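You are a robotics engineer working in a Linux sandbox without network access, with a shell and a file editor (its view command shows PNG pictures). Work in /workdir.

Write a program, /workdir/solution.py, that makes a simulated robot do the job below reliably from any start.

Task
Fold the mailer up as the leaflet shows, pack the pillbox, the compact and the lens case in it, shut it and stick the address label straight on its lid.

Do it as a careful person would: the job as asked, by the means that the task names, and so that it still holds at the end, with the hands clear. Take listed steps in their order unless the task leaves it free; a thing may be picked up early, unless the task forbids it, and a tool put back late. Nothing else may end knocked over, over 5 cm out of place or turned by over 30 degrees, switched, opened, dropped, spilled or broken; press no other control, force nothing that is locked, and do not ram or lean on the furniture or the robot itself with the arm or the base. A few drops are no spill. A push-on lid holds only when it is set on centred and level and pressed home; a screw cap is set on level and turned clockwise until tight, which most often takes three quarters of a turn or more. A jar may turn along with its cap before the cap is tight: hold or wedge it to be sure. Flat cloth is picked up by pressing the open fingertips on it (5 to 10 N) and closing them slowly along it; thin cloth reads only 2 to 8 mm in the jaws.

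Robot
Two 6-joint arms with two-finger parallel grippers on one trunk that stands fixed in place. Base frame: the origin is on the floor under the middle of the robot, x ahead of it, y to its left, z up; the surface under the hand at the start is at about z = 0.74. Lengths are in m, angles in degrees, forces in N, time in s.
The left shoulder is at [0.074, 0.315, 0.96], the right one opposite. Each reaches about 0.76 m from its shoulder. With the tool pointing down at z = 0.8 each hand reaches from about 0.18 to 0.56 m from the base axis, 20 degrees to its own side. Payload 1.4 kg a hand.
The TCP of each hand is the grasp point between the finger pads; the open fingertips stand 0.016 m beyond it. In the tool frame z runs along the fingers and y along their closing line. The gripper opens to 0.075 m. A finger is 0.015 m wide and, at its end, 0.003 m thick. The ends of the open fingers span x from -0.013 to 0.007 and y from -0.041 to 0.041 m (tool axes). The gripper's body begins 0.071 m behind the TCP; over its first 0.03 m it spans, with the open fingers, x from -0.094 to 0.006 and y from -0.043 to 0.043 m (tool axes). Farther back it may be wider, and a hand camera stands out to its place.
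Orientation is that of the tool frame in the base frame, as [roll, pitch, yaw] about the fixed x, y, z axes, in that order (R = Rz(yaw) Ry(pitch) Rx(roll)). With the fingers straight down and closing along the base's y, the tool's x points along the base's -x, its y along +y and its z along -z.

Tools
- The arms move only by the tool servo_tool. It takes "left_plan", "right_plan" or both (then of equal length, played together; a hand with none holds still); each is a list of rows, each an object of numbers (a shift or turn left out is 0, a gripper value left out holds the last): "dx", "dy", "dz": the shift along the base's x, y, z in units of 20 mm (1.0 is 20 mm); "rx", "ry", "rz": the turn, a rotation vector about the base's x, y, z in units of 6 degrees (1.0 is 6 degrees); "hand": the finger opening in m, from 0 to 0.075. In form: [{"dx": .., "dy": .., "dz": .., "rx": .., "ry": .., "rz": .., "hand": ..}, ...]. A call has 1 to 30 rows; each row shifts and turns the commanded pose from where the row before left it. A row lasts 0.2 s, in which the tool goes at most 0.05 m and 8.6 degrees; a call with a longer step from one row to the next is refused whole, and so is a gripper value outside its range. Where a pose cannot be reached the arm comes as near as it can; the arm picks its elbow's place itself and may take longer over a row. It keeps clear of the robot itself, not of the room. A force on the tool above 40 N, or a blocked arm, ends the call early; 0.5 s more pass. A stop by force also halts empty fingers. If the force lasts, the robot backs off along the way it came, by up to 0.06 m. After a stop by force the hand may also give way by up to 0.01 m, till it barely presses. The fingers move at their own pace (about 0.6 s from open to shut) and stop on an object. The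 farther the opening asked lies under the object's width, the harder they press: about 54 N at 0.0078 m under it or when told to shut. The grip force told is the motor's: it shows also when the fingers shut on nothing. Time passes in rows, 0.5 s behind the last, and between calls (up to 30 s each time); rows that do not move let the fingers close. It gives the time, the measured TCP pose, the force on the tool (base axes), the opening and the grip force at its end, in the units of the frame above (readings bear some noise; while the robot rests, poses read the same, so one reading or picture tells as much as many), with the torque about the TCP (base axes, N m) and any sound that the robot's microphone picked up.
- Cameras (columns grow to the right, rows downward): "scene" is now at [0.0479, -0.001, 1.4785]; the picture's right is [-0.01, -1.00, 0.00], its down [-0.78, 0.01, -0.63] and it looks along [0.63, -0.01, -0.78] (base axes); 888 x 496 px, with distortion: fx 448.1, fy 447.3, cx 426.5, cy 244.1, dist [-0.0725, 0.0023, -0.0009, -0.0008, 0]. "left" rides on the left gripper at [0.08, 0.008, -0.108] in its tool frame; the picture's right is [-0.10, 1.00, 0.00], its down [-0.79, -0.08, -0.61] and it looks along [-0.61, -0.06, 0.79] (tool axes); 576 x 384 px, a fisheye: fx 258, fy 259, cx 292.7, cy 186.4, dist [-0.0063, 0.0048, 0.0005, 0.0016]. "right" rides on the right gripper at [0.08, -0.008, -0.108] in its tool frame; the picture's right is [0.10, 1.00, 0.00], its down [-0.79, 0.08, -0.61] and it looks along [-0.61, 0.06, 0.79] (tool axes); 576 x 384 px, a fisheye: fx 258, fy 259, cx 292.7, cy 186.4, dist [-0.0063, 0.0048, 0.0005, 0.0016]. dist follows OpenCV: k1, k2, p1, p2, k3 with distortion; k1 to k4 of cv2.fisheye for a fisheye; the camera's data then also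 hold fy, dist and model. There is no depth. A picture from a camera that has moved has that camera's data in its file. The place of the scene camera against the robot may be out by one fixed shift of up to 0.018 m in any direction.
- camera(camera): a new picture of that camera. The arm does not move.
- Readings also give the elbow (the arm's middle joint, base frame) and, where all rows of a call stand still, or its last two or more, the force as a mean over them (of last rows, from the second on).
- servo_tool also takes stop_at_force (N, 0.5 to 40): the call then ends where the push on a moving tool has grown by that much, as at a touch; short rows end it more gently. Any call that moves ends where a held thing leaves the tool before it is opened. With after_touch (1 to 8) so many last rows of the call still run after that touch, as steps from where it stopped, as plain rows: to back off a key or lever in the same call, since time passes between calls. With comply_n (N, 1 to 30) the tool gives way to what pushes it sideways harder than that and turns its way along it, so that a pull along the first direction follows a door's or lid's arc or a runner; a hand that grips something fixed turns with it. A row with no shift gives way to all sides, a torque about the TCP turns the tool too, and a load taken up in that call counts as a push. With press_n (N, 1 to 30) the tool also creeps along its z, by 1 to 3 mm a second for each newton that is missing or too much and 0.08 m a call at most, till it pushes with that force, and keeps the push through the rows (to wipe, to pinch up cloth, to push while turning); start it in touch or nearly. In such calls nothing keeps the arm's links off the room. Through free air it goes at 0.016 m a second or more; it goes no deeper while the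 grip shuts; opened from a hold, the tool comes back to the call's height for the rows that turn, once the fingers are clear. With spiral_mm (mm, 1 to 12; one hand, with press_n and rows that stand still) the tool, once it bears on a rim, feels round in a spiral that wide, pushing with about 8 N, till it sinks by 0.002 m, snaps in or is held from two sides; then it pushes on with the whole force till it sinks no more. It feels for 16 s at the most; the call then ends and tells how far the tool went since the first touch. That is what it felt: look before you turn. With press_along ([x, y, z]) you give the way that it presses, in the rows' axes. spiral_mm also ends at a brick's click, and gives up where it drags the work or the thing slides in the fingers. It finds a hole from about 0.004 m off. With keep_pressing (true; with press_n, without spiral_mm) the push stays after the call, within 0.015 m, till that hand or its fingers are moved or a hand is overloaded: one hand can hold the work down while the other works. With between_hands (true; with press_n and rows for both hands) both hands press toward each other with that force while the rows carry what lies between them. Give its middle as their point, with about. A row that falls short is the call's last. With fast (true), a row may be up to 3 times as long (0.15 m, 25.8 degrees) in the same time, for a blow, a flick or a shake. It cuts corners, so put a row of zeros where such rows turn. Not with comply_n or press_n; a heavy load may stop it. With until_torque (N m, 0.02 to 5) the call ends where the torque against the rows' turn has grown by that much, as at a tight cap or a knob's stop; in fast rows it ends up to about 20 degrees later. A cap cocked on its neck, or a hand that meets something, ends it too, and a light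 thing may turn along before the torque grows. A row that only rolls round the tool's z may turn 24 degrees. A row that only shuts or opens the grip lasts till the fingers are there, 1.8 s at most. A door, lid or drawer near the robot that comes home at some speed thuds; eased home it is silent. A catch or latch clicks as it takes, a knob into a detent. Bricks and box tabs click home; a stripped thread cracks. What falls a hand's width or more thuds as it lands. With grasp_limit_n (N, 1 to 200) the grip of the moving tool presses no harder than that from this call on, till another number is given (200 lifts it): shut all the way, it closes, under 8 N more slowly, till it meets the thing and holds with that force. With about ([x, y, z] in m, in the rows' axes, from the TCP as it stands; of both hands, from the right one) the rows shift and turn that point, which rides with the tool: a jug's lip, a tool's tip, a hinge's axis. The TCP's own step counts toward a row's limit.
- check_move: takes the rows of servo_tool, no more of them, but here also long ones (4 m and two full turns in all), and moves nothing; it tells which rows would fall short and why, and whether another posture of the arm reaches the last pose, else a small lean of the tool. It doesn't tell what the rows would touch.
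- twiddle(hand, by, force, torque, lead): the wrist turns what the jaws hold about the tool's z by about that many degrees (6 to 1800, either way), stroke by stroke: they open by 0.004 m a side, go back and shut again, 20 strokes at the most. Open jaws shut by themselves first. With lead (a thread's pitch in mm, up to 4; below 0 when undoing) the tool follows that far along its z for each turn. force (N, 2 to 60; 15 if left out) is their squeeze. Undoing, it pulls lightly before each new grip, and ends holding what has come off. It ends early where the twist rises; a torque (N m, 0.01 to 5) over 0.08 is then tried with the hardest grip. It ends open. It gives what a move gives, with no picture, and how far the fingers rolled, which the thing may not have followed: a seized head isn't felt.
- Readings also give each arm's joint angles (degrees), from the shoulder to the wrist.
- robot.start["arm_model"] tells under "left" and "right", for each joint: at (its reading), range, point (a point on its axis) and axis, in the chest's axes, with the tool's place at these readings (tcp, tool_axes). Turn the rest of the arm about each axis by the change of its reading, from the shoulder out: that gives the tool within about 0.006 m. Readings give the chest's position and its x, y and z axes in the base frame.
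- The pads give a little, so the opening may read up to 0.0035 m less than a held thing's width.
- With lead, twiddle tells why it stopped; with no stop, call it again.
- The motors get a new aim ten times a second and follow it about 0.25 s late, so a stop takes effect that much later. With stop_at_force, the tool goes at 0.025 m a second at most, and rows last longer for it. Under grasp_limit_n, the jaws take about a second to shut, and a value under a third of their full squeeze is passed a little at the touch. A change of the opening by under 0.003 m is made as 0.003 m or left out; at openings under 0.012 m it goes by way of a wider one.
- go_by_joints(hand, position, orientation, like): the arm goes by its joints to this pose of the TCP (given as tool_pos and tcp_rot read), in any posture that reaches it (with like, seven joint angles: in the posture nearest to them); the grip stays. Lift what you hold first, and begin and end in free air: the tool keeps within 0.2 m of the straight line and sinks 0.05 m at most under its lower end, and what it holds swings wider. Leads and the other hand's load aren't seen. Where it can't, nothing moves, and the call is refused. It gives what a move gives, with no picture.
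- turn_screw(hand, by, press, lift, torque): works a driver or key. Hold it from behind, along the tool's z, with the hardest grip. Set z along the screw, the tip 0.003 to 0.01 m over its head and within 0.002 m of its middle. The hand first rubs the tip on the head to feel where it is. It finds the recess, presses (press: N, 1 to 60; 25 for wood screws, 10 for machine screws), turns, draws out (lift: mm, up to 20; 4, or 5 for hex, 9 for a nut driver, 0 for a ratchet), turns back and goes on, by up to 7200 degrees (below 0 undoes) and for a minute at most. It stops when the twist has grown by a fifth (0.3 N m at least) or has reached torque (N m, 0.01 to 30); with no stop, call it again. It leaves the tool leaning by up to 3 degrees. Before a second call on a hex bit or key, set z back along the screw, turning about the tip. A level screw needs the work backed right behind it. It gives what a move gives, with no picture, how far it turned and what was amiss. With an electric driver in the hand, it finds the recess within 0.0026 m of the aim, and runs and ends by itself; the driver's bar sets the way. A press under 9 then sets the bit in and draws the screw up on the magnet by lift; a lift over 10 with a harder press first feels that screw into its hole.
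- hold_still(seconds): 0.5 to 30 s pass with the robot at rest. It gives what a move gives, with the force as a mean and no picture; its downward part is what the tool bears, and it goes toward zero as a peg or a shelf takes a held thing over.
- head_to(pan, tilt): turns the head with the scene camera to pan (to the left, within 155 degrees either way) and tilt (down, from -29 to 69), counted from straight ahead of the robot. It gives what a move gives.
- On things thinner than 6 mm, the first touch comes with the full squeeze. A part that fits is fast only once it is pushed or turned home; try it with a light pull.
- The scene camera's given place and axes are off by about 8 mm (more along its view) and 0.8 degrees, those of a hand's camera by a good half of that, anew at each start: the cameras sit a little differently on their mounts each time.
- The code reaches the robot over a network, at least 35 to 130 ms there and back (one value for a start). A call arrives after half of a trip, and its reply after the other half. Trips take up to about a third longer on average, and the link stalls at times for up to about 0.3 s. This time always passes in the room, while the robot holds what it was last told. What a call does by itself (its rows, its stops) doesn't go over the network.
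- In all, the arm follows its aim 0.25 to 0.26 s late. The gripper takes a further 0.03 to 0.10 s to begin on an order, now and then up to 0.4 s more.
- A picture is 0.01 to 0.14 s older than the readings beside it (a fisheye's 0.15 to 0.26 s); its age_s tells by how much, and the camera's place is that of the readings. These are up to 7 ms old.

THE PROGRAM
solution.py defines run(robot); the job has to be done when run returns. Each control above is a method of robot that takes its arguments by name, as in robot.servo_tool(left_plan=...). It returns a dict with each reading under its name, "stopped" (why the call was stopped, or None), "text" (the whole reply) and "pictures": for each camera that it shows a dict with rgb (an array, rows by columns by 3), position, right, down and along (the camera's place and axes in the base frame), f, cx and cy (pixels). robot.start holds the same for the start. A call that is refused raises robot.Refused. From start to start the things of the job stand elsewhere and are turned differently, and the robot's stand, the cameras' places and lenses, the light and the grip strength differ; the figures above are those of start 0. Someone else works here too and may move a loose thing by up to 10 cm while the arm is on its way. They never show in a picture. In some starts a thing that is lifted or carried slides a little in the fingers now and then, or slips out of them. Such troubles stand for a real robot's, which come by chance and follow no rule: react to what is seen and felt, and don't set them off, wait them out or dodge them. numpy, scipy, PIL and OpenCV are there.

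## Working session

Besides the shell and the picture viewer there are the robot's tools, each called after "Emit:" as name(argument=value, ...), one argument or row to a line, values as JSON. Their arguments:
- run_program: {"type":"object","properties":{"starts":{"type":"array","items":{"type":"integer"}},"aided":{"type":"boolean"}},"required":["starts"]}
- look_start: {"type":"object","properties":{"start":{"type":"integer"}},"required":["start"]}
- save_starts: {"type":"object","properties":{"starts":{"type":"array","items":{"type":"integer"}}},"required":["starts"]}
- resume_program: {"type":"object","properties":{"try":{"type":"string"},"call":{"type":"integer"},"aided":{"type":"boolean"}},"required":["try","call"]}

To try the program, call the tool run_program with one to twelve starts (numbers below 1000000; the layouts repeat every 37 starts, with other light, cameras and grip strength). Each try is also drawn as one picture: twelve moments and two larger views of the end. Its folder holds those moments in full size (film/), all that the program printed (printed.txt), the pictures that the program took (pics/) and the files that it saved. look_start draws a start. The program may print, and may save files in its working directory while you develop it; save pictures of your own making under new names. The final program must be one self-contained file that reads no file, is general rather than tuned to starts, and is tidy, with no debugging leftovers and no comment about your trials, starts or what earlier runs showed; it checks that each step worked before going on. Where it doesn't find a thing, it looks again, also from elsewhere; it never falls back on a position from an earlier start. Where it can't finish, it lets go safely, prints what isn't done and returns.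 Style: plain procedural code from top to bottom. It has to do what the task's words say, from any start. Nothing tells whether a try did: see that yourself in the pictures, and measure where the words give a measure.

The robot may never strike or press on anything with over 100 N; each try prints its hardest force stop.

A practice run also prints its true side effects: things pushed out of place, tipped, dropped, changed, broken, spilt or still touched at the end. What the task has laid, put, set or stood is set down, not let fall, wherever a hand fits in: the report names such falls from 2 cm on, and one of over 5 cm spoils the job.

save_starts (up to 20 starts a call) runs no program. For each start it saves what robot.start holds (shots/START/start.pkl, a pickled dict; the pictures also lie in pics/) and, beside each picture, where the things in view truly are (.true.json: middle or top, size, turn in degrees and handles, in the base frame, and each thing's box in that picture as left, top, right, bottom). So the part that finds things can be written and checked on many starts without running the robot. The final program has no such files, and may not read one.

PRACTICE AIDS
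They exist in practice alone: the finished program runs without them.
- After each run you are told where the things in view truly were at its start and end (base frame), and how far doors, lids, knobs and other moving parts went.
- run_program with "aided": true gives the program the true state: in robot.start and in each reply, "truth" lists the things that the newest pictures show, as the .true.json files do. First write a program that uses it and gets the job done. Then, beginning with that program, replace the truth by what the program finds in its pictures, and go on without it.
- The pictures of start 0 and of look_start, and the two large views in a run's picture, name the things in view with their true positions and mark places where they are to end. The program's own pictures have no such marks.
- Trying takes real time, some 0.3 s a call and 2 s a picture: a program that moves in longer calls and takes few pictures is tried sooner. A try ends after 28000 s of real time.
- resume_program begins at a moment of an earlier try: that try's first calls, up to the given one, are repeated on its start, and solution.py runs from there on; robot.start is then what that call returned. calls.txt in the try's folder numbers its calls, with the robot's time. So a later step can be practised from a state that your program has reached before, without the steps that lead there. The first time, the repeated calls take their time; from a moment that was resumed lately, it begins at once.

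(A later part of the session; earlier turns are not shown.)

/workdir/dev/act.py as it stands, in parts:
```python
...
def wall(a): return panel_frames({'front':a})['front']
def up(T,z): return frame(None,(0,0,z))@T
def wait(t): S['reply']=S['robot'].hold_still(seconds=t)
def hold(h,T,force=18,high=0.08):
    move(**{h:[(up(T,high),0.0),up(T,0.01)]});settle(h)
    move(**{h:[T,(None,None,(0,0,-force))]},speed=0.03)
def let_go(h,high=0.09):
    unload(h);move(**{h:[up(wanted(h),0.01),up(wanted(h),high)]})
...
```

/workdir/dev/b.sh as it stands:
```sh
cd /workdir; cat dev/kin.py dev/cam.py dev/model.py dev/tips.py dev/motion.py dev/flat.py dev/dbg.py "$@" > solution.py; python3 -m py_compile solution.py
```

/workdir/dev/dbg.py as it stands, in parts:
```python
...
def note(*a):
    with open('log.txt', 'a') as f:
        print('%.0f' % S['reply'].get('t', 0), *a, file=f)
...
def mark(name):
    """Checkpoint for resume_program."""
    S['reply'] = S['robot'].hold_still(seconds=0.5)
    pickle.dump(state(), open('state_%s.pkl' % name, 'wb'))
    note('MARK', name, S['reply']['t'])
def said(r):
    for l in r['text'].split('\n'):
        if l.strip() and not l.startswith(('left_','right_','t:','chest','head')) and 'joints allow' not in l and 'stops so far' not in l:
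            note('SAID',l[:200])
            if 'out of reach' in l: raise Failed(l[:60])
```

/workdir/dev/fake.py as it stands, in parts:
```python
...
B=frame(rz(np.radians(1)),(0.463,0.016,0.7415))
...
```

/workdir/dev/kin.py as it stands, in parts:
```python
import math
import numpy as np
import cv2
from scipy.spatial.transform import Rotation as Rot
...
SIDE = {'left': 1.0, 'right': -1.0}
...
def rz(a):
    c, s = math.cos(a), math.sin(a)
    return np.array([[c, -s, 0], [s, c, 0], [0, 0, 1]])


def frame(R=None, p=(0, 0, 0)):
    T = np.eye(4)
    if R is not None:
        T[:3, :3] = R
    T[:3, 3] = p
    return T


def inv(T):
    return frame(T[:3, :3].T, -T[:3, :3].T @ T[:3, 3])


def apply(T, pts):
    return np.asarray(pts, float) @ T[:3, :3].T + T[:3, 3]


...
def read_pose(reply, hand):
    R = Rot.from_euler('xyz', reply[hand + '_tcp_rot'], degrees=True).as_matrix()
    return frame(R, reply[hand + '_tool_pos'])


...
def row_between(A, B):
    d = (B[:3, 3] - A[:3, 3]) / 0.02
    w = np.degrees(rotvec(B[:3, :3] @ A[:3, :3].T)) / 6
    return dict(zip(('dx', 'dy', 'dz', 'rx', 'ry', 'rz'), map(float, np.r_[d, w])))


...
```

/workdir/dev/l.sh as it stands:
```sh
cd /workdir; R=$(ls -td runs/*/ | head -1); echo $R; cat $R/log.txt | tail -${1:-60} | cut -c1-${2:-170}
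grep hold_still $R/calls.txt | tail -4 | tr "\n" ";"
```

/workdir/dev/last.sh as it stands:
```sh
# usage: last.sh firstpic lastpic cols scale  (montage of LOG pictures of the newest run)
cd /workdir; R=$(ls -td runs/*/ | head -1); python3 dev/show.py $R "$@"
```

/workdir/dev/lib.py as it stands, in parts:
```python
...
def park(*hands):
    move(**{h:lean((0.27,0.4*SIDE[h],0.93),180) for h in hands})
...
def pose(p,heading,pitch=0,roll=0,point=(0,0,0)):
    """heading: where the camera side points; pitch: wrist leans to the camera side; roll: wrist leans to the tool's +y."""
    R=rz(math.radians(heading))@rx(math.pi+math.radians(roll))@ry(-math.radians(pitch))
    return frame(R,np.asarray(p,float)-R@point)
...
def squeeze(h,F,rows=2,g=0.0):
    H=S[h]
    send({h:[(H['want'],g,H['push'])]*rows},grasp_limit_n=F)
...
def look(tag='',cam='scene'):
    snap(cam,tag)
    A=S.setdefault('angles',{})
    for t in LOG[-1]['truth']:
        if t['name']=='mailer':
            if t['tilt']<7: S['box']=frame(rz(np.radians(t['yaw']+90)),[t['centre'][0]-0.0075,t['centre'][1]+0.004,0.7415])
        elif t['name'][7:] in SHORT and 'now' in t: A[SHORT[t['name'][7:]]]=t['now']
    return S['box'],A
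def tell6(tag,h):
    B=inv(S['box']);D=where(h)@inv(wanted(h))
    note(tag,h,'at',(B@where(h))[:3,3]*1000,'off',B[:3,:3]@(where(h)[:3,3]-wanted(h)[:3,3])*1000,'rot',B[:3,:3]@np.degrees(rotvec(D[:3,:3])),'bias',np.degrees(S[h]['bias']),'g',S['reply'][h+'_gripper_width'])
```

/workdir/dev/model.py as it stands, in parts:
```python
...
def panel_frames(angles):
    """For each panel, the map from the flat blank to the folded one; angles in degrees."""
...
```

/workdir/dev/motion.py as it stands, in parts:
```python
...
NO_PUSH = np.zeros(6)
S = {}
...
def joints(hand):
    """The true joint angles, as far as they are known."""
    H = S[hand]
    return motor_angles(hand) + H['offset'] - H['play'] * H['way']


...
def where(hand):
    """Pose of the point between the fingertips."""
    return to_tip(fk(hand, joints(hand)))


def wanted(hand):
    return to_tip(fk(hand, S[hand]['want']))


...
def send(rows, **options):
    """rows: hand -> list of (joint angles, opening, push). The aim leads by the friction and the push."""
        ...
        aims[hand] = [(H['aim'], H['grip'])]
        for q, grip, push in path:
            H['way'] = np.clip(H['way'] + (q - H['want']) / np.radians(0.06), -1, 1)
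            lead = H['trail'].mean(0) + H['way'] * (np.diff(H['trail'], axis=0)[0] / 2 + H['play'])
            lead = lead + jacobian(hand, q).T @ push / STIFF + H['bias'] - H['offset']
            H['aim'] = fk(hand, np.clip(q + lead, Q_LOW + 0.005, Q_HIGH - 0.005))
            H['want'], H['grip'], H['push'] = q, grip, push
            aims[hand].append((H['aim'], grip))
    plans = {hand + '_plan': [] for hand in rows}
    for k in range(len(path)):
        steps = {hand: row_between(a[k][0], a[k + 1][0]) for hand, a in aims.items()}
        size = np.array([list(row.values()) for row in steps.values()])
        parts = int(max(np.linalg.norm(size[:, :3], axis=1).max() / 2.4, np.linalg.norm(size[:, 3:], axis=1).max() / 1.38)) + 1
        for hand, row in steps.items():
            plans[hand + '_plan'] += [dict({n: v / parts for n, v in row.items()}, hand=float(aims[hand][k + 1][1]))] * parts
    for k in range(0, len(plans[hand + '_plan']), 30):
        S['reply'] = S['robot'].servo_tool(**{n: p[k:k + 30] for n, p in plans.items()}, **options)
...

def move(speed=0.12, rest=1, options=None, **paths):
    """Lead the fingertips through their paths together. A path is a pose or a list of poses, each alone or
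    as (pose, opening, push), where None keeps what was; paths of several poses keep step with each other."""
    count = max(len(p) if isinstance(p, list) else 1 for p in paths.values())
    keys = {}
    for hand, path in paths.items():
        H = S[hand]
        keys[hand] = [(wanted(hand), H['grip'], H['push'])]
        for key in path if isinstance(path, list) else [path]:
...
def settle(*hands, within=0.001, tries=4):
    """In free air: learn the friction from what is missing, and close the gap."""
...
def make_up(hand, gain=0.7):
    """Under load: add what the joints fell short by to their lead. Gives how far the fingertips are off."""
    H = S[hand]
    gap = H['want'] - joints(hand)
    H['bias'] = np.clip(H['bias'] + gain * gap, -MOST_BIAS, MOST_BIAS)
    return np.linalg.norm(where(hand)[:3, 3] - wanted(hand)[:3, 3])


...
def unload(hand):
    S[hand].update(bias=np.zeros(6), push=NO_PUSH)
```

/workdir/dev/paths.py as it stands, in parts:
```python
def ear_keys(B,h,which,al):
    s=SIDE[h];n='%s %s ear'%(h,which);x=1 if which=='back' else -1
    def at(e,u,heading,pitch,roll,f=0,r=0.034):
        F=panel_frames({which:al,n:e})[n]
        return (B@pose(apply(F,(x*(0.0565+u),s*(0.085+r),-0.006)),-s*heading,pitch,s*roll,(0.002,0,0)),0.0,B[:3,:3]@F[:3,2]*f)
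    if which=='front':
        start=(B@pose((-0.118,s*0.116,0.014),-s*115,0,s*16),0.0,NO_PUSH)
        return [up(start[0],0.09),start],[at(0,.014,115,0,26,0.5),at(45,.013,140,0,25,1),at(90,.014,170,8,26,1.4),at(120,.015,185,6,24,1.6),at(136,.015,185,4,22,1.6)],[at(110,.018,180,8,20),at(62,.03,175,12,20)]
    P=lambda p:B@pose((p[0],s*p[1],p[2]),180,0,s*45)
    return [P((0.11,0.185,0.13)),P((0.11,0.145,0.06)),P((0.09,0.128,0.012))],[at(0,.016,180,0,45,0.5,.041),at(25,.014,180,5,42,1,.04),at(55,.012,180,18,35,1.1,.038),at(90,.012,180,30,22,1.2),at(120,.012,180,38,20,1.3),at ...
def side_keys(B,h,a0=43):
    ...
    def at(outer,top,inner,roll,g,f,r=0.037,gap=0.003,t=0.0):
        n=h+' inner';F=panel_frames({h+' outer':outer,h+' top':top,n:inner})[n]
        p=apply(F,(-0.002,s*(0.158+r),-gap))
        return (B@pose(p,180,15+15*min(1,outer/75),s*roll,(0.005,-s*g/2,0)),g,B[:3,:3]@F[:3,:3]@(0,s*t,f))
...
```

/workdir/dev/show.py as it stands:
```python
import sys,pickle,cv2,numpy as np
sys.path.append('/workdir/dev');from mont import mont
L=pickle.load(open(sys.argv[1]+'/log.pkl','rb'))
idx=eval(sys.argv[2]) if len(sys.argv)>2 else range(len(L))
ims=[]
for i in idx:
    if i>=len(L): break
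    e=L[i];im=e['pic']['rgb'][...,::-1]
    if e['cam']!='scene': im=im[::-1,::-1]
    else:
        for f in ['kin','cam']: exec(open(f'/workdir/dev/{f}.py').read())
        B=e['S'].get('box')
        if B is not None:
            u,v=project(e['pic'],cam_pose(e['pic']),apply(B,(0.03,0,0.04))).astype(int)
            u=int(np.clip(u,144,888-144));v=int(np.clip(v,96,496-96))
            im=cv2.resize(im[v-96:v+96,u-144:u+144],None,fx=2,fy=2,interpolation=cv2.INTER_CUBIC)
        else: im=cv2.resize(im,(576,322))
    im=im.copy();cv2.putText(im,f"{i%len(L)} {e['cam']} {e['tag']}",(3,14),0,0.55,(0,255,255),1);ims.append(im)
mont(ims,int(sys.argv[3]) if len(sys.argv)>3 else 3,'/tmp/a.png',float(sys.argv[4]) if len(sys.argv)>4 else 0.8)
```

Emit:
resume_program(
  try="045_start0",
  call=377,
  aided=true,
)

```text
start 0: the program ran to its end; ended at 586 s after 12 calls; force stops 0; side effects: lp box right side is still touched; lp box right inner is still touched; lp box flap is still touched; picture: runs/047_start0/film.png
truly, at the start (base frame, m): mailer middle [0.463, 0.016, 0.741], turned -89.0 degrees; pillbox middle [0.403, 0.433, 0.759], turned 62.0 degrees; mailer inside top [0.467, 0.016, 0.743], turned -89.0 degrees; compact middle [0.474, 0.395, 0.758], turned 62.0 degrees; lens case middle [0.544, 0.357, 0.758], turned 62.0 degrees; address label middle [0.436, -0.342, 0.815], turned -82.0 degrees; label feeder middle [0.474, -0.336, 0.777], turned -82.0 degrees; mailer right inner wall middle [0.466, -0.173, 0.741], turned to 0.0 degrees (shut 90.0, open 0.0); mailer right wall top middle [0.465, -0.139, 0.741], turned to 0.0 degrees (shut 90.0, open 0.0); mailer right front ear middle [0.378, -0.095, 0.741], turned to -0.0 degrees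 (shut 90.0, open 0.0); lost property board middle [0.478, 0.392, 0.745], turned 62.0 degrees; mailer right outer wall middle [0.465, -0.104, 0.741], turned to -0.0 degrees (shut 90.0, open 0.0)
truly, at the end (base frame, m): mailer middle [0.461, -0.011, 0.741], turned -96.0 degrees; mailer inside top [0.465, -0.011, 0.743], turned -96.0 degrees; lens case middle [0.544, 0.357, 0.758], turned 62.0 degrees; mailer right outer wall middle [0.453, -0.099, 0.773], turned to 90.4 degrees (shut 90.0, open 0.0); mailer right inner wall middle [0.453, -0.092, 0.777], turned to 119.1 degrees (shut 90.0, open 0.0); mailer right back ear middle [0.488, -0.099, 0.774], turned to 89.9 degrees (shut 90.0, open 0.0); mailer right wall top middle [0.453, -0.095, 0.806], turned to 60.5 degrees (shut 90.0, open 0.0); mailer left back ear middle [0.506, 0.075, 0.774], turned to 78.0 degrees (shut 90.0, open 0.0); mailer right front ear middle [0.417, -0.092, 0.775], turned to 89.9 degrees (shut 90.0, open 0.0); mailer left lid wing middle [0.55, 0.081, 0.857], turned to -0.5 degrees (shut 90.0, open 0.0); mailer back wall middle [0.521, -0.017, 0.773], turned to 83.1 degrees (shut 90.0, open 0.0); mailer lid middle [0.54, -0.019, 0.857], turned to -8.5 degrees (shut 90.0, open 0.0); mailer left front ear middle [0.434, 0.083, 0.775], turned to 76.6 degrees (shut 90.0, open 0.0); mailer left outer wall middle [0.473, 0.109, 0.742], turned to 0.3 degrees (shut 90.0, open 0.0); mailer right lid wing middle [0.529, -0.118, 0.858], turned to 1.1 degrees (shut 90.0, open 0.0); mailer front wall middle [0.401, -0.005, 0.772], turned to 81.6 degrees (shut 90.0, open 0.0)
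truly, parts that move: mailer right inner wall turns from 90 (shut) to 0 (open) degrees: 0 at the start, 0 to 119.2 on the way, 119.1 at the end; mailer right wall top turns from 90 (shut) to 0 (open) degrees: 0 at the start, 0 to 61.6 on the way, 60.5 at the end; mailer right front ear turns from 90 (shut) to 0 (open) degrees: -0 at the start, -0 to 90 on the way, 89.9 at the end; mailer right outer wall turns from 90 (shut) to 0 (open) degrees: -0 at the start, -0 to 90.4 on the way, 90.4 at the end; mailer right back ear turns from 90 (shut) to 0 (open) degrees: 89.9 at the start, 89.9 to 90 on the way, 89.9 at the end; mailer left back ear turns from 90 (shut) to 0 (open) degrees: 86.6 at the start, 74.7 to 102 on the way, 78 at the end; mailer left outer wall turns from 90 (shut) to 0 (open) degrees: 0.8 at the start, 0.3 to 0.8 on the way, 0.3 at the end; mailer left front ear turns from 90 (shut) to 0 (open) degrees: 85.5 at the start, 76.6 to 89.2 on the way, 76.6 at the end
```

```bash
cd /workdir; sh dev/l.sh 60 200 | sed 's/bias.*g / g /' | grep -v '| *$'
```

```text
runs/047_start0/
574   pic 0 scene  | row=90 riw=119 rbe=90 lbe=87 rwt=61 lfe=86 rfe=90 liw=43 bw=84 ([0.441, -0.007, 0.742], 0.0, 0)
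578   pic 1 scene before | lbe=102 lfe=77 ([0.456, -0.006, 0.744], -3.0, 1)
586   pic 2 left grip | lbe=78 l=-8 fw=82 ([0.461, -0.011, 0.741], -6.0, 0)
586 grip left at [65.8 70.3 64.3] off [ 38.1 -14.7  36.8] rot [-3.2 -7.6  0.4]  g 0.0
339 533.5 s hold_still;349 543.2 s hold_still;365 562.5 s hold_still;377 573.7 s hold_still;
```

```bash
cd /workdir; cat >> dev/act.py <<'E'
def ratchet(h,E,heading,pitch,L=0.063,enough=0.05):
    s=1 if heading==270 else -1;w=0.075;d=E[:3,0]
    def f(z,roll,x,w=w): return E@pose((x,0,z),heading,pitch,s*roll,(0.005,-s*w/2,0))
    x=-L-0.004+w
    move(**{h:[(f(0.1,2,x),w),f(0.012,2,x)]})
    for stage in range(4):
        settle(h,tries=2)
        move(**{h:f(0.002,2,x)},speed=0.02)
        move(**{h:[(None,None,d*1.5+(0,0,-10)),(None,None,d*3+(0,0,-22))]},rest=2)
        squeeze(h,13,1,0.042)
        g=S['reply'][h+'_gripper_width'];x=(inv(E)@where(h)@(0.005,-s*g/2,0,1))[0];note('squeezed',g,'inner at %.1f'%(x*1000))
        move(**{h:[(f(0.002,roll,x,g),None,d*1+(0,0,-22)) for roll in (-5,-15,-28,-36,-43)]},speed=0.06,rest=6)
        look('rolled',h)
        move(**{h:[(f(0.002,-43,x),w,(0,0,-10))]},options=dict(grasp_limit_n=200))
        done=g-x<enough
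        x=0.004
        move(**{h:[(f(0.008,-38,x),None,NO_PUSH)]+([f(0.1,-10,x)] if done else [f(0.01,-20,x),f(0.008,2,x)])});look('back',h)
        if done: return
E
cat > dev/exp31.py <<'E'
FROM='032_start0/state_walls'
def work():
    h='right';B,A=look()
    hold('left',B@pose((0.028,0.055,0.002),90,32,0),20);B,A=look('holder')
    def push(al,f,z=0,r=0.042):
        F=wall(al);t=math.radians(min(180-al,max(22,165-al)))
        return (up(B@pose(apply(F,(-0.0565-r,-0.04,-0.002)),270,36,0,(0.005,0.015,0)),z),0.03,B[:3,:3]@(f*math.sin(t),0,-f*math.cos(t)))
    move(right=[push(72,0,z=0.06),push(72,0)]);settle(h)
    move(right=[push(90,1),push(110,3),push(130,5),push(142,8)],speed=0.05);tell6('push',h);look('push')
    for k in ((150,13),(158,17),(164,19)):
        move(right=push(*k),speed=0.03,rest=6);tell6('push',h);note(S['reply']['right_ft_force']);look('push')
    wait(4);look('dwelt')
    unload(h);move(right=[push(a,0) for a in (150,120,95,85)]);move(right=up(wanted(h),0.06));let_go('left');park('left','right');B,A=look('free')
    mark('over')
    for h,s in (('right',-1),('left',1)):
        ratchet(h,B@frame(rz(-s*math.pi/2),(0,s*0.158,0)),180+90*s,25,0.0635)
        park(h);B,A=look('pried')
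    mark('pried')
E
sh dev/b.sh dev/lib.py dev/act.py dev/paths.py dev/exp31.py; rm -f /tmp/a.png
```

```text
(no output)
```

Emit:
resume_program(
  try="032_start0",
  call=171,
  aided=true,
)

```text
start 0: the program ran to its end; ended at 475 s after 112 calls; force stops 0; side effects: none; picture: runs/048_start0/film.png
truly, at the start (base frame, m): mailer middle [0.463, 0.016, 0.741], turned -89.0 degrees; pillbox middle [0.403, 0.433, 0.759], turned 62.0 degrees; mailer inside top [0.467, 0.016, 0.743], turned -89.0 degrees; compact middle [0.474, 0.395, 0.758], turned 62.0 degrees; lens case middle [0.544, 0.357, 0.758], turned 62.0 degrees; address label middle [0.436, -0.342, 0.815], turned -82.0 degrees; label feeder middle [0.474, -0.336, 0.777], turned -82.0 degrees; mailer right inner wall middle [0.466, -0.173, 0.741], turned to 0.0 degrees (shut 90.0, open 0.0); mailer right wall top middle [0.465, -0.139, 0.741], turned to 0.0 degrees (shut 90.0, open 0.0); mailer right front ear middle [0.378, -0.095, 0.741], turned to -0.0 degrees (shut 90.0, open 0.0); lost property board middle [0.478, 0.392, 0.745], turned 62.0 degrees; mailer right outer wall middle [0.465, -0.104, 0.741], turned to -0.0 degrees (shut 90.0, open 0.0)
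truly, at the end (base frame, m): mailer middle [0.428, -0.004, 0.742], turned -91.0 degrees; pillbox middle [0.403, 0.433, 0.759], turned 62.0 degrees; mailer inside top [0.432, -0.004, 0.743], turned -91.0 degrees; compact middle [0.474, 0.395, 0.758], turned 62.0 degrees; lens case middle [0.544, 0.357, 0.758], turned 62.0 degrees; address label middle [0.436, -0.342, 0.815], turned -81.0 degrees; label feeder middle [0.474, -0.336, 0.777], turned -81.0 degrees; lost property board middle [0.478, 0.392, 0.745], turned 62.0 degrees; mailer left inner wall middle [0.43, 0.174, 0.766], turned to 49.3 degrees (shut 90.0, open 0.0); mailer right inner wall middle [0.425, -0.182, 0.766], turned to 49.5 degrees (shut 90.0, open 0.0); mailer left front ear middle [0.358, 0.1, 0.773], turned to -42.1 degrees (shut 90.0, open 0.0); mailer left wall top middle [0.43, 0.151, 0.742], turned to 1.4 degrees (shut 90.0, open 0.0); mailer right wall top middle [0.425, -0.159, 0.742], turned to 1.1 degrees (shut 90.0, open 0.0); mailer right front ear middle [0.355, -0.107, 0.773], turned to -42.0 degrees (shut 90.0, open 0.0); mailer left outer wall middle [0.429, 0.116, 0.742], turned to -0.0 degrees (shut 90.0, open 0.0); mailer right outer wall middle [0.426, -0.124, 0.741], turned to -0.0 degrees (shut 90.0, open 0.0)
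truly, parts that move: mailer right inner wall turns from 90 (shut) to 0 (open) degrees: 0 at the start, -0.2 to 93.2 on the way, 49.5 at the end; mailer right wall top turns from 90 (shut) to 0 (open) degrees: 0 at the start, -0.1 to 9.4 on the way, 1.1 at the end; mailer right front ear turns from 90 (shut) to 0 (open) degrees: -0 at the start, -76.3 to -0 on the way, -42 at the end; mailer right outer wall turns from 90 (shut) to 0 (open) degrees: -0 at the start, -1.5 to 0.6 on the way, -0 at the end; mailer left inner wall turns from 90 (shut) to 0 (open) degrees: 0 at the start, -0.1 to 93.3 on the way, 49.3 at the end; mailer left front ear turns from 90 (shut) to 0 (open) degrees: -0 at the start, -76.3 to -0 on the way, -42.1 at the end; mailer left wall top turns from 90 (shut) to 0 (open) degrees: 0 at the start, 0 to 9.6 on the way, 1.4 at the end; mailer left outer wall turns from 90 (shut) to 0 (open) degrees: -0 at the start, -1.2 to 0.8 on the way, -0 at the end
```

```bash
cd /workdir; sh dev/l.sh 60 200 | sed 's/bias.*g / g /' | grep -v '| *$'
```

```text
runs/048_start0/
268   pic 0 scene  | fw=82 bw=67 ([0.431, -0.005, 0.741], 0.0, 0)
287 push right at [-12.4 -37.7  29.8] off [-2.8 -1.7 -0.6] rot [ 0.3  0.6 -0.4]  g 0.0305
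287   pic 2 scene push | fw=138 rfe=-5 lfe=-5
290 push right at [ -9.3 -38.5  25.3] off [-3.2 -2.6 -0.3] rot [ 0.4  1.  -0.5]  g 0.0305
290 [-11.4, -2.3, 15.7]
290   pic 3 scene push | fw=144 rfe=-19 lfe=-19
292 push right at [ -6.9 -38.8  21.9] off [-3.6 -2.9  1.4] rot [ 0.6  1.3 -0.7]  g 0.0307
292 [-9.9, -2.0, 18.6]
292   pic 4 scene push | fw=149 rfe=-35 lfe=-35
294 push right at [ -4.6 -38.8  14.5] off [-3.  -2.8 -1.9] rot [ 0.6  1.3 -0.8]  g 0.0305
294 [-8.5, -2.3, 19.6]
294   pic 5 scene push | fw=160 rfe=-75 lfe=-75
298   pic 6 scene dwelt | rfe=-76 lfe=-76
308   pic 7 scene free | rfe=-42 lfe=-42
310 MARK over 309.6
324 squeezed 0.0695 inner at 5.8
329   pic 8 right rolled | riw=46 rwt=2 fw=95 ([0.431, -0.006, 0.742], 0.0, 0)
333   pic 9 right back | riw=20
344 squeezed 0.0612 inner at -0.4
349   pic 10 right rolled | riw=68 ([0.431, -0.012, 0.742], 0.0, 0)
353   pic 11 right back | riw=34 ([0.43, -0.011, 0.742], 0.0, 0)
362 squeezed 0.0515 inner at -8.1
368   pic 12 right rolled | riw=87 ([0.43, -0.02, 0.742], 0.0, 0)
371   pic 13 right back | riw=45 ([0.43, -0.015, 0.741], -1.0, 0)
378 squeezed 0.0435 inner at -8.6
383   pic 14 right rolled | riw=93 rwt=9 ([0.43, -0.028, 0.741], 0.0, 0)
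387   pic 15 right back | riw=50 rwt=1 ([0.43, -0.027, 0.742], 0.0, 0)
406 squeezed 0.0683 inner at 5.6
411   pic 17 left rolled | liw=47 ([0.43, -0.026, 0.742], 0.0, 0)
414   pic 18 left back | liw=20 ([0.43, -0.025, 0.742], 0.0, 0)
425 squeezed 0.0625 inner at -0.3
430   pic 19 left rolled | liw=67 ([0.43, -0.023, 0.742], 0.0, 0)
434   pic 20 left back | liw=33
445 squeezed 0.0542 inner at -5.3
450   pic 21 left rolled | liw=84 ([0.429, -0.015, 0.742], -1.0, 0)
454   pic 22 left back | liw=42 ([0.428, -0.016, 0.742], 0.0, 0)
461 squeezed 0.0435 inner at -9.2
466   pic 23 left rolled | liw=93 lwt=10 ([0.428, -0.003, 0.741], -1.0, 0)
470   pic 24 left back | liw=49 lwt=1 ([0.428, -0.004, 0.742], -1.0, 0)
475 MARK pried 475.2
171 268.3 s hold_still;193 298.5 s hold_still;200 309.6 s hold_still;283 475.2 s hold_still;
```

```bash
cd /workdir; python3 - <<'E'
s=open('dev/motion.py').read()
a=s.index("    plans = {hand + '_plan': [] for hand in rows}");b=s.index("def move(")
s=s[:a]+'''    done, now = 0, {hand: a.pop(0)[0] for hand, a in aims.items()}
    while done < len(path):
        plans, owner = {hand + '_plan': [] for hand in rows}, []
        for k in range(done, len(path)):
            steps = {hand: row_between(now[hand], a[k][0]) for hand, a in aims.items()}
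            size = np.array([list(row.values()) for row in steps.values()])
            parts = int(max(np.linalg.norm(size[:, :3], axis=1).max() / 2.4, np.linalg.norm(size[:, 3:], axis=1).max() / 1.38)) + 1
            if owner and len(owner) + parts > 30:
                break
            owner += [k] * parts
            for hand, row in steps.items():
                plans[hand + '_plan'] += [dict({n: v / parts for n, v in row.items()}, hand=float(aims[hand][k][1]))] * parts
                now[hand] = aims[hand][k][0]
        reply = S['reply'] = S['robot'].servo_tool(**plans, **options)
        said(reply)
        done = owner[-1] + 1
        if reply['stopped']:
            now = {hand: read_pose(reply, hand) for hand in rows}
            row = re.search(r'row (\\d+)', reply['stopped'])
            if 'held thing' in reply['stopped'] and row:
                done = owner[int(row.group(1)) - 1]
                continue
            for hand in rows:
                S[hand].update(aim=now[hand], way=np.zeros(6), push=NO_PUSH, bias=np.zeros(6))
                S[hand]['want'] = joints(hand)
            return False
    return True


'''+s[b:]
open('dev/motion.py','w').write(s)
s=open('dev/kin.py').read().replace("import math\n","import math\nimport re\n");open('dev/kin.py','w').write(s)
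s=open('dev/paths.py').read()
s=s.replace("at(136,.015,185,4,22,1.6)],[at(110,.018,180,8,20),at(62,.03,175,12,20)]","at(140,.014,185,2,20,1.7),at(162,.013,185,0,15,1.8)],[at(135,.016,185,4,20),at(110,.018,180,8,20),at(72,.03,175,12,20)]")
s=s.replace("at(136,.012,180,40,20,1.3)],[at(110,.012,180,38,20),at(66,.025,180,30,25)]","at(140,.012,180,40,20,1.5),at(162,.012,180,42,15,1.7)],[at(135,.012,180,40,20),at(110,.012,180,38,20),at(72,.025,180,30,25)]")
s+='''def ear_hold(B,h,al,g=0.0,f=0,e=90):
    s=SIDE[h];n=h+' back ear';F=panel_frames({'back':al,n:e})[n]
    return (B@pose(apply(F,(0.0565+0.026,s*(0.085+0.034),0)),180,36+al-91,0),g,(0,0,-f))
'''
open('dev/paths.py','w').write(s)
E
cat > dev/exp32.py <<'E'
FROM='048_start0/state_pried'
def work():
    B,A=look()
    for h,o in (('left','right'),('right','left')):
        hold(o,B@pose((0.005,0.035*SIDE[o],0.002),180,15,15*SIDE[o]),18,0.11);B,A=look('holder')
        for which in ('back','front'):
            a,b,c=ear_keys(B,h,which,min(90,A[which]))
            move(**{h:[(k if isinstance(k,tuple) else (k,0.0)) for k in a]});settle(h)
            move(**{h:b},speed=0.06,rest=3);make_up(h);send({h:[(S[h]['want'],0.0,S[h]['push'])]*10});tell6('ear',h);look('ear',h)
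            unload(h);move(**{h:c+[up(c[-1][0],0.1)]})
        let_go(o,0.11);move(**{o:B@pose((-0.05,0.2*SIDE[o],0.15),180,15,0),h:B@pose((-0.05,0.2*SIDE[h],0.15),180,15,0)})
        B,A=look('side done')
    mark('ears')
E
sh dev/b.sh dev/lib.py dev/act.py dev/paths.py dev/exp32.py; rm -f /tmp/a.png
```

```text
(no output)
```

Emit:
resume_program(
  try="048_start0",
  call=283,
  aided=true,
)

```text
start 0: the program ran to its end; ended at 486 s after 8 calls; force stops 0; side effects: lp box is still touched; picture: runs/049_start0/film.png
truly, at the start (base frame, m): mailer middle [0.463, 0.016, 0.741], turned -89.0 degrees; pillbox middle [0.403, 0.433, 0.759], turned 62.0 degrees; mailer inside top [0.467, 0.016, 0.743], turned -89.0 degrees; compact middle [0.474, 0.395, 0.758], turned 62.0 degrees; lens case middle [0.544, 0.357, 0.758], turned 62.0 degrees; address label middle [0.436, -0.342, 0.815], turned -82.0 degrees; label feeder middle [0.474, -0.336, 0.777], turned -82.0 degrees; mailer right inner wall middle [0.466, -0.173, 0.741], turned to 0.0 degrees (shut 90.0, open 0.0); mailer right wall top middle [0.465, -0.139, 0.741], turned to 0.0 degrees (shut 90.0, open 0.0); mailer right front ear middle [0.378, -0.095, 0.741], turned to -0.0 degrees (shut 90.0, open 0.0); lost property board middle [0.478, 0.392, 0.745], turned 62.0 degrees; mailer right outer wall middle [0.465, -0.104, 0.741], turned to -0.0 degrees (shut 90.0, open 0.0)
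truly, at the end (base frame, m): mailer middle [0.428, -0.004, 0.741], turned -91.0 degrees; pillbox middle [0.403, 0.433, 0.759], turned 62.0 degrees; mailer inside top [0.432, -0.004, 0.743], turned -91.0 degrees; compact middle [0.474, 0.395, 0.758], turned 62.0 degrees; lens case middle [0.544, 0.357, 0.758], turned 62.0 degrees; address label middle [0.436, -0.342, 0.815], turned -81.0 degrees; mailer front wall middle [0.374, -0.003, 0.773], turned to 94.7 degrees (shut 90.0, open 0.0); mailer back wall middle [0.496, -0.005, 0.771], turned to 67.2 degrees (shut 90.0, open 0.0); mailer right outer wall middle [0.426, -0.124, 0.742], turned to 0.0 degrees (shut 90.0, open 0.0); mailer right front ear middle [0.355, -0.107, 0.773], turned to -42.0 degrees (shut 90.0, open 0.0); mailer right back ear middle [0.494, -0.115, 0.769], turned to 0.1 degrees (shut 90.0, open 0.0); mailer right wall top middle [0.425, -0.159, 0.742], turned to 1.1 degrees (shut 90.0, open 0.0); mailer right inner wall middle [0.425, -0.182, 0.766], turned to 49.5 degrees (shut 90.0, open 0.0); mailer lid middle [0.53, -0.006, 0.85], turned to -0.1 degrees (shut 90.0, open 0.0); mailer right lid wing middle [0.528, -0.106, 0.851], turned to 0.8 degrees (shut 90.0, open 0.0); mailer left front ear middle [0.358, 0.1, 0.773], turned to -42.1 degrees (shut 90.0, open 0.0)
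truly, parts that move: mailer right inner wall turns from 90 (shut) to 0 (open) degrees: 0 at the start, -0.2 to 93.2 on the way, 49.5 at the end; mailer right wall top turns from 90 (shut) to 0 (open) degrees: 0 at the start, 0 to 9.4 on the way, 1.1 at the end; mailer right front ear turns from 90 (shut) to 0 (open) degrees: -0 at the start, -76.3 to -0 on the way, -42 at the end; mailer right outer wall turns from 90 (shut) to 0 (open) degrees: -0 at the start, -0.1 to -0 on the way, 0 at the end; mailer front wall turns from 90 (shut) to 0 (open) degrees: 81.6 at the start, 81.6 to 160.5 on the way, 94.7 at the end; mailer back wall turns from 90 (shut) to 0 (open) degrees: 67.3 at the start, 67.2 to 67.3 on the way, 67.2 at the end; mailer lid turns from 90 (shut) to 0 (open) degrees: 0.2 at the start, -0.1 to 0.2 on the way, -0.1 at the end; mailer right back ear turns from 90 (shut) to 0 (open) degrees: 0.1 at the start, 0.1 to 0.1 on the way, 0.1 at the end
```

```bash
cd /workdir; sh dev/l.sh 60 200 | sed 's/bias.*g / g /' | grep -v '| *$'; sh dev/last.sh "[2,3,4,6,7,8]" 3 0.6
```

```text
runs/049_start0/
475   pic 0 scene  | liw=49 riw=50 lfe=-42 rfe=-42 ([0.428, -0.004, 0.742], -1.0, 0)
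486   pic 1 scene holder | fw=95 bw=67 ([0.428, -0.004, 0.741], -1.0, 0)
486 FAILED a place is out of the left hand's reach[ 1.2 74.8 18.6 88.8 45.   3.2][533.7 183.1 871.5]
171 268.3 s hold_still;193 298.5 s hold_still;200 309.6 s hold_still;283 475.2 s hold_still;Traceback (most recent call last):
  File "/workdir/dev/show.py", line 19, in <module>
    mont(ims,int(sys.argv[3]) if len(sys.argv)>3 else 3,'/tmp/a.png',float(sys.argv[4]) if len(sys.argv)>4 else 0.8)
    ~~~~^^^^^^^^^^^^^^^^^^^^^^^^^^^^^^^^^^^^^^^^^^^^^^^^^^^^^^^^^^^^^^^^^^^^^^^^^^^^^^^^^^^^^^^^^^^^^^^^^^^^^^^^^^^^
  File "/workdir/dev/mont.py", line 4, in mont
    H=max(i.shape[0] for i in ims);W=max(i.shape[1] for i in ims)
ValueError: max() iterable argument is empty
```

View /tmp/a.png

```text
The path /tmp/a.png does not exist. Please provide a valid path.
```

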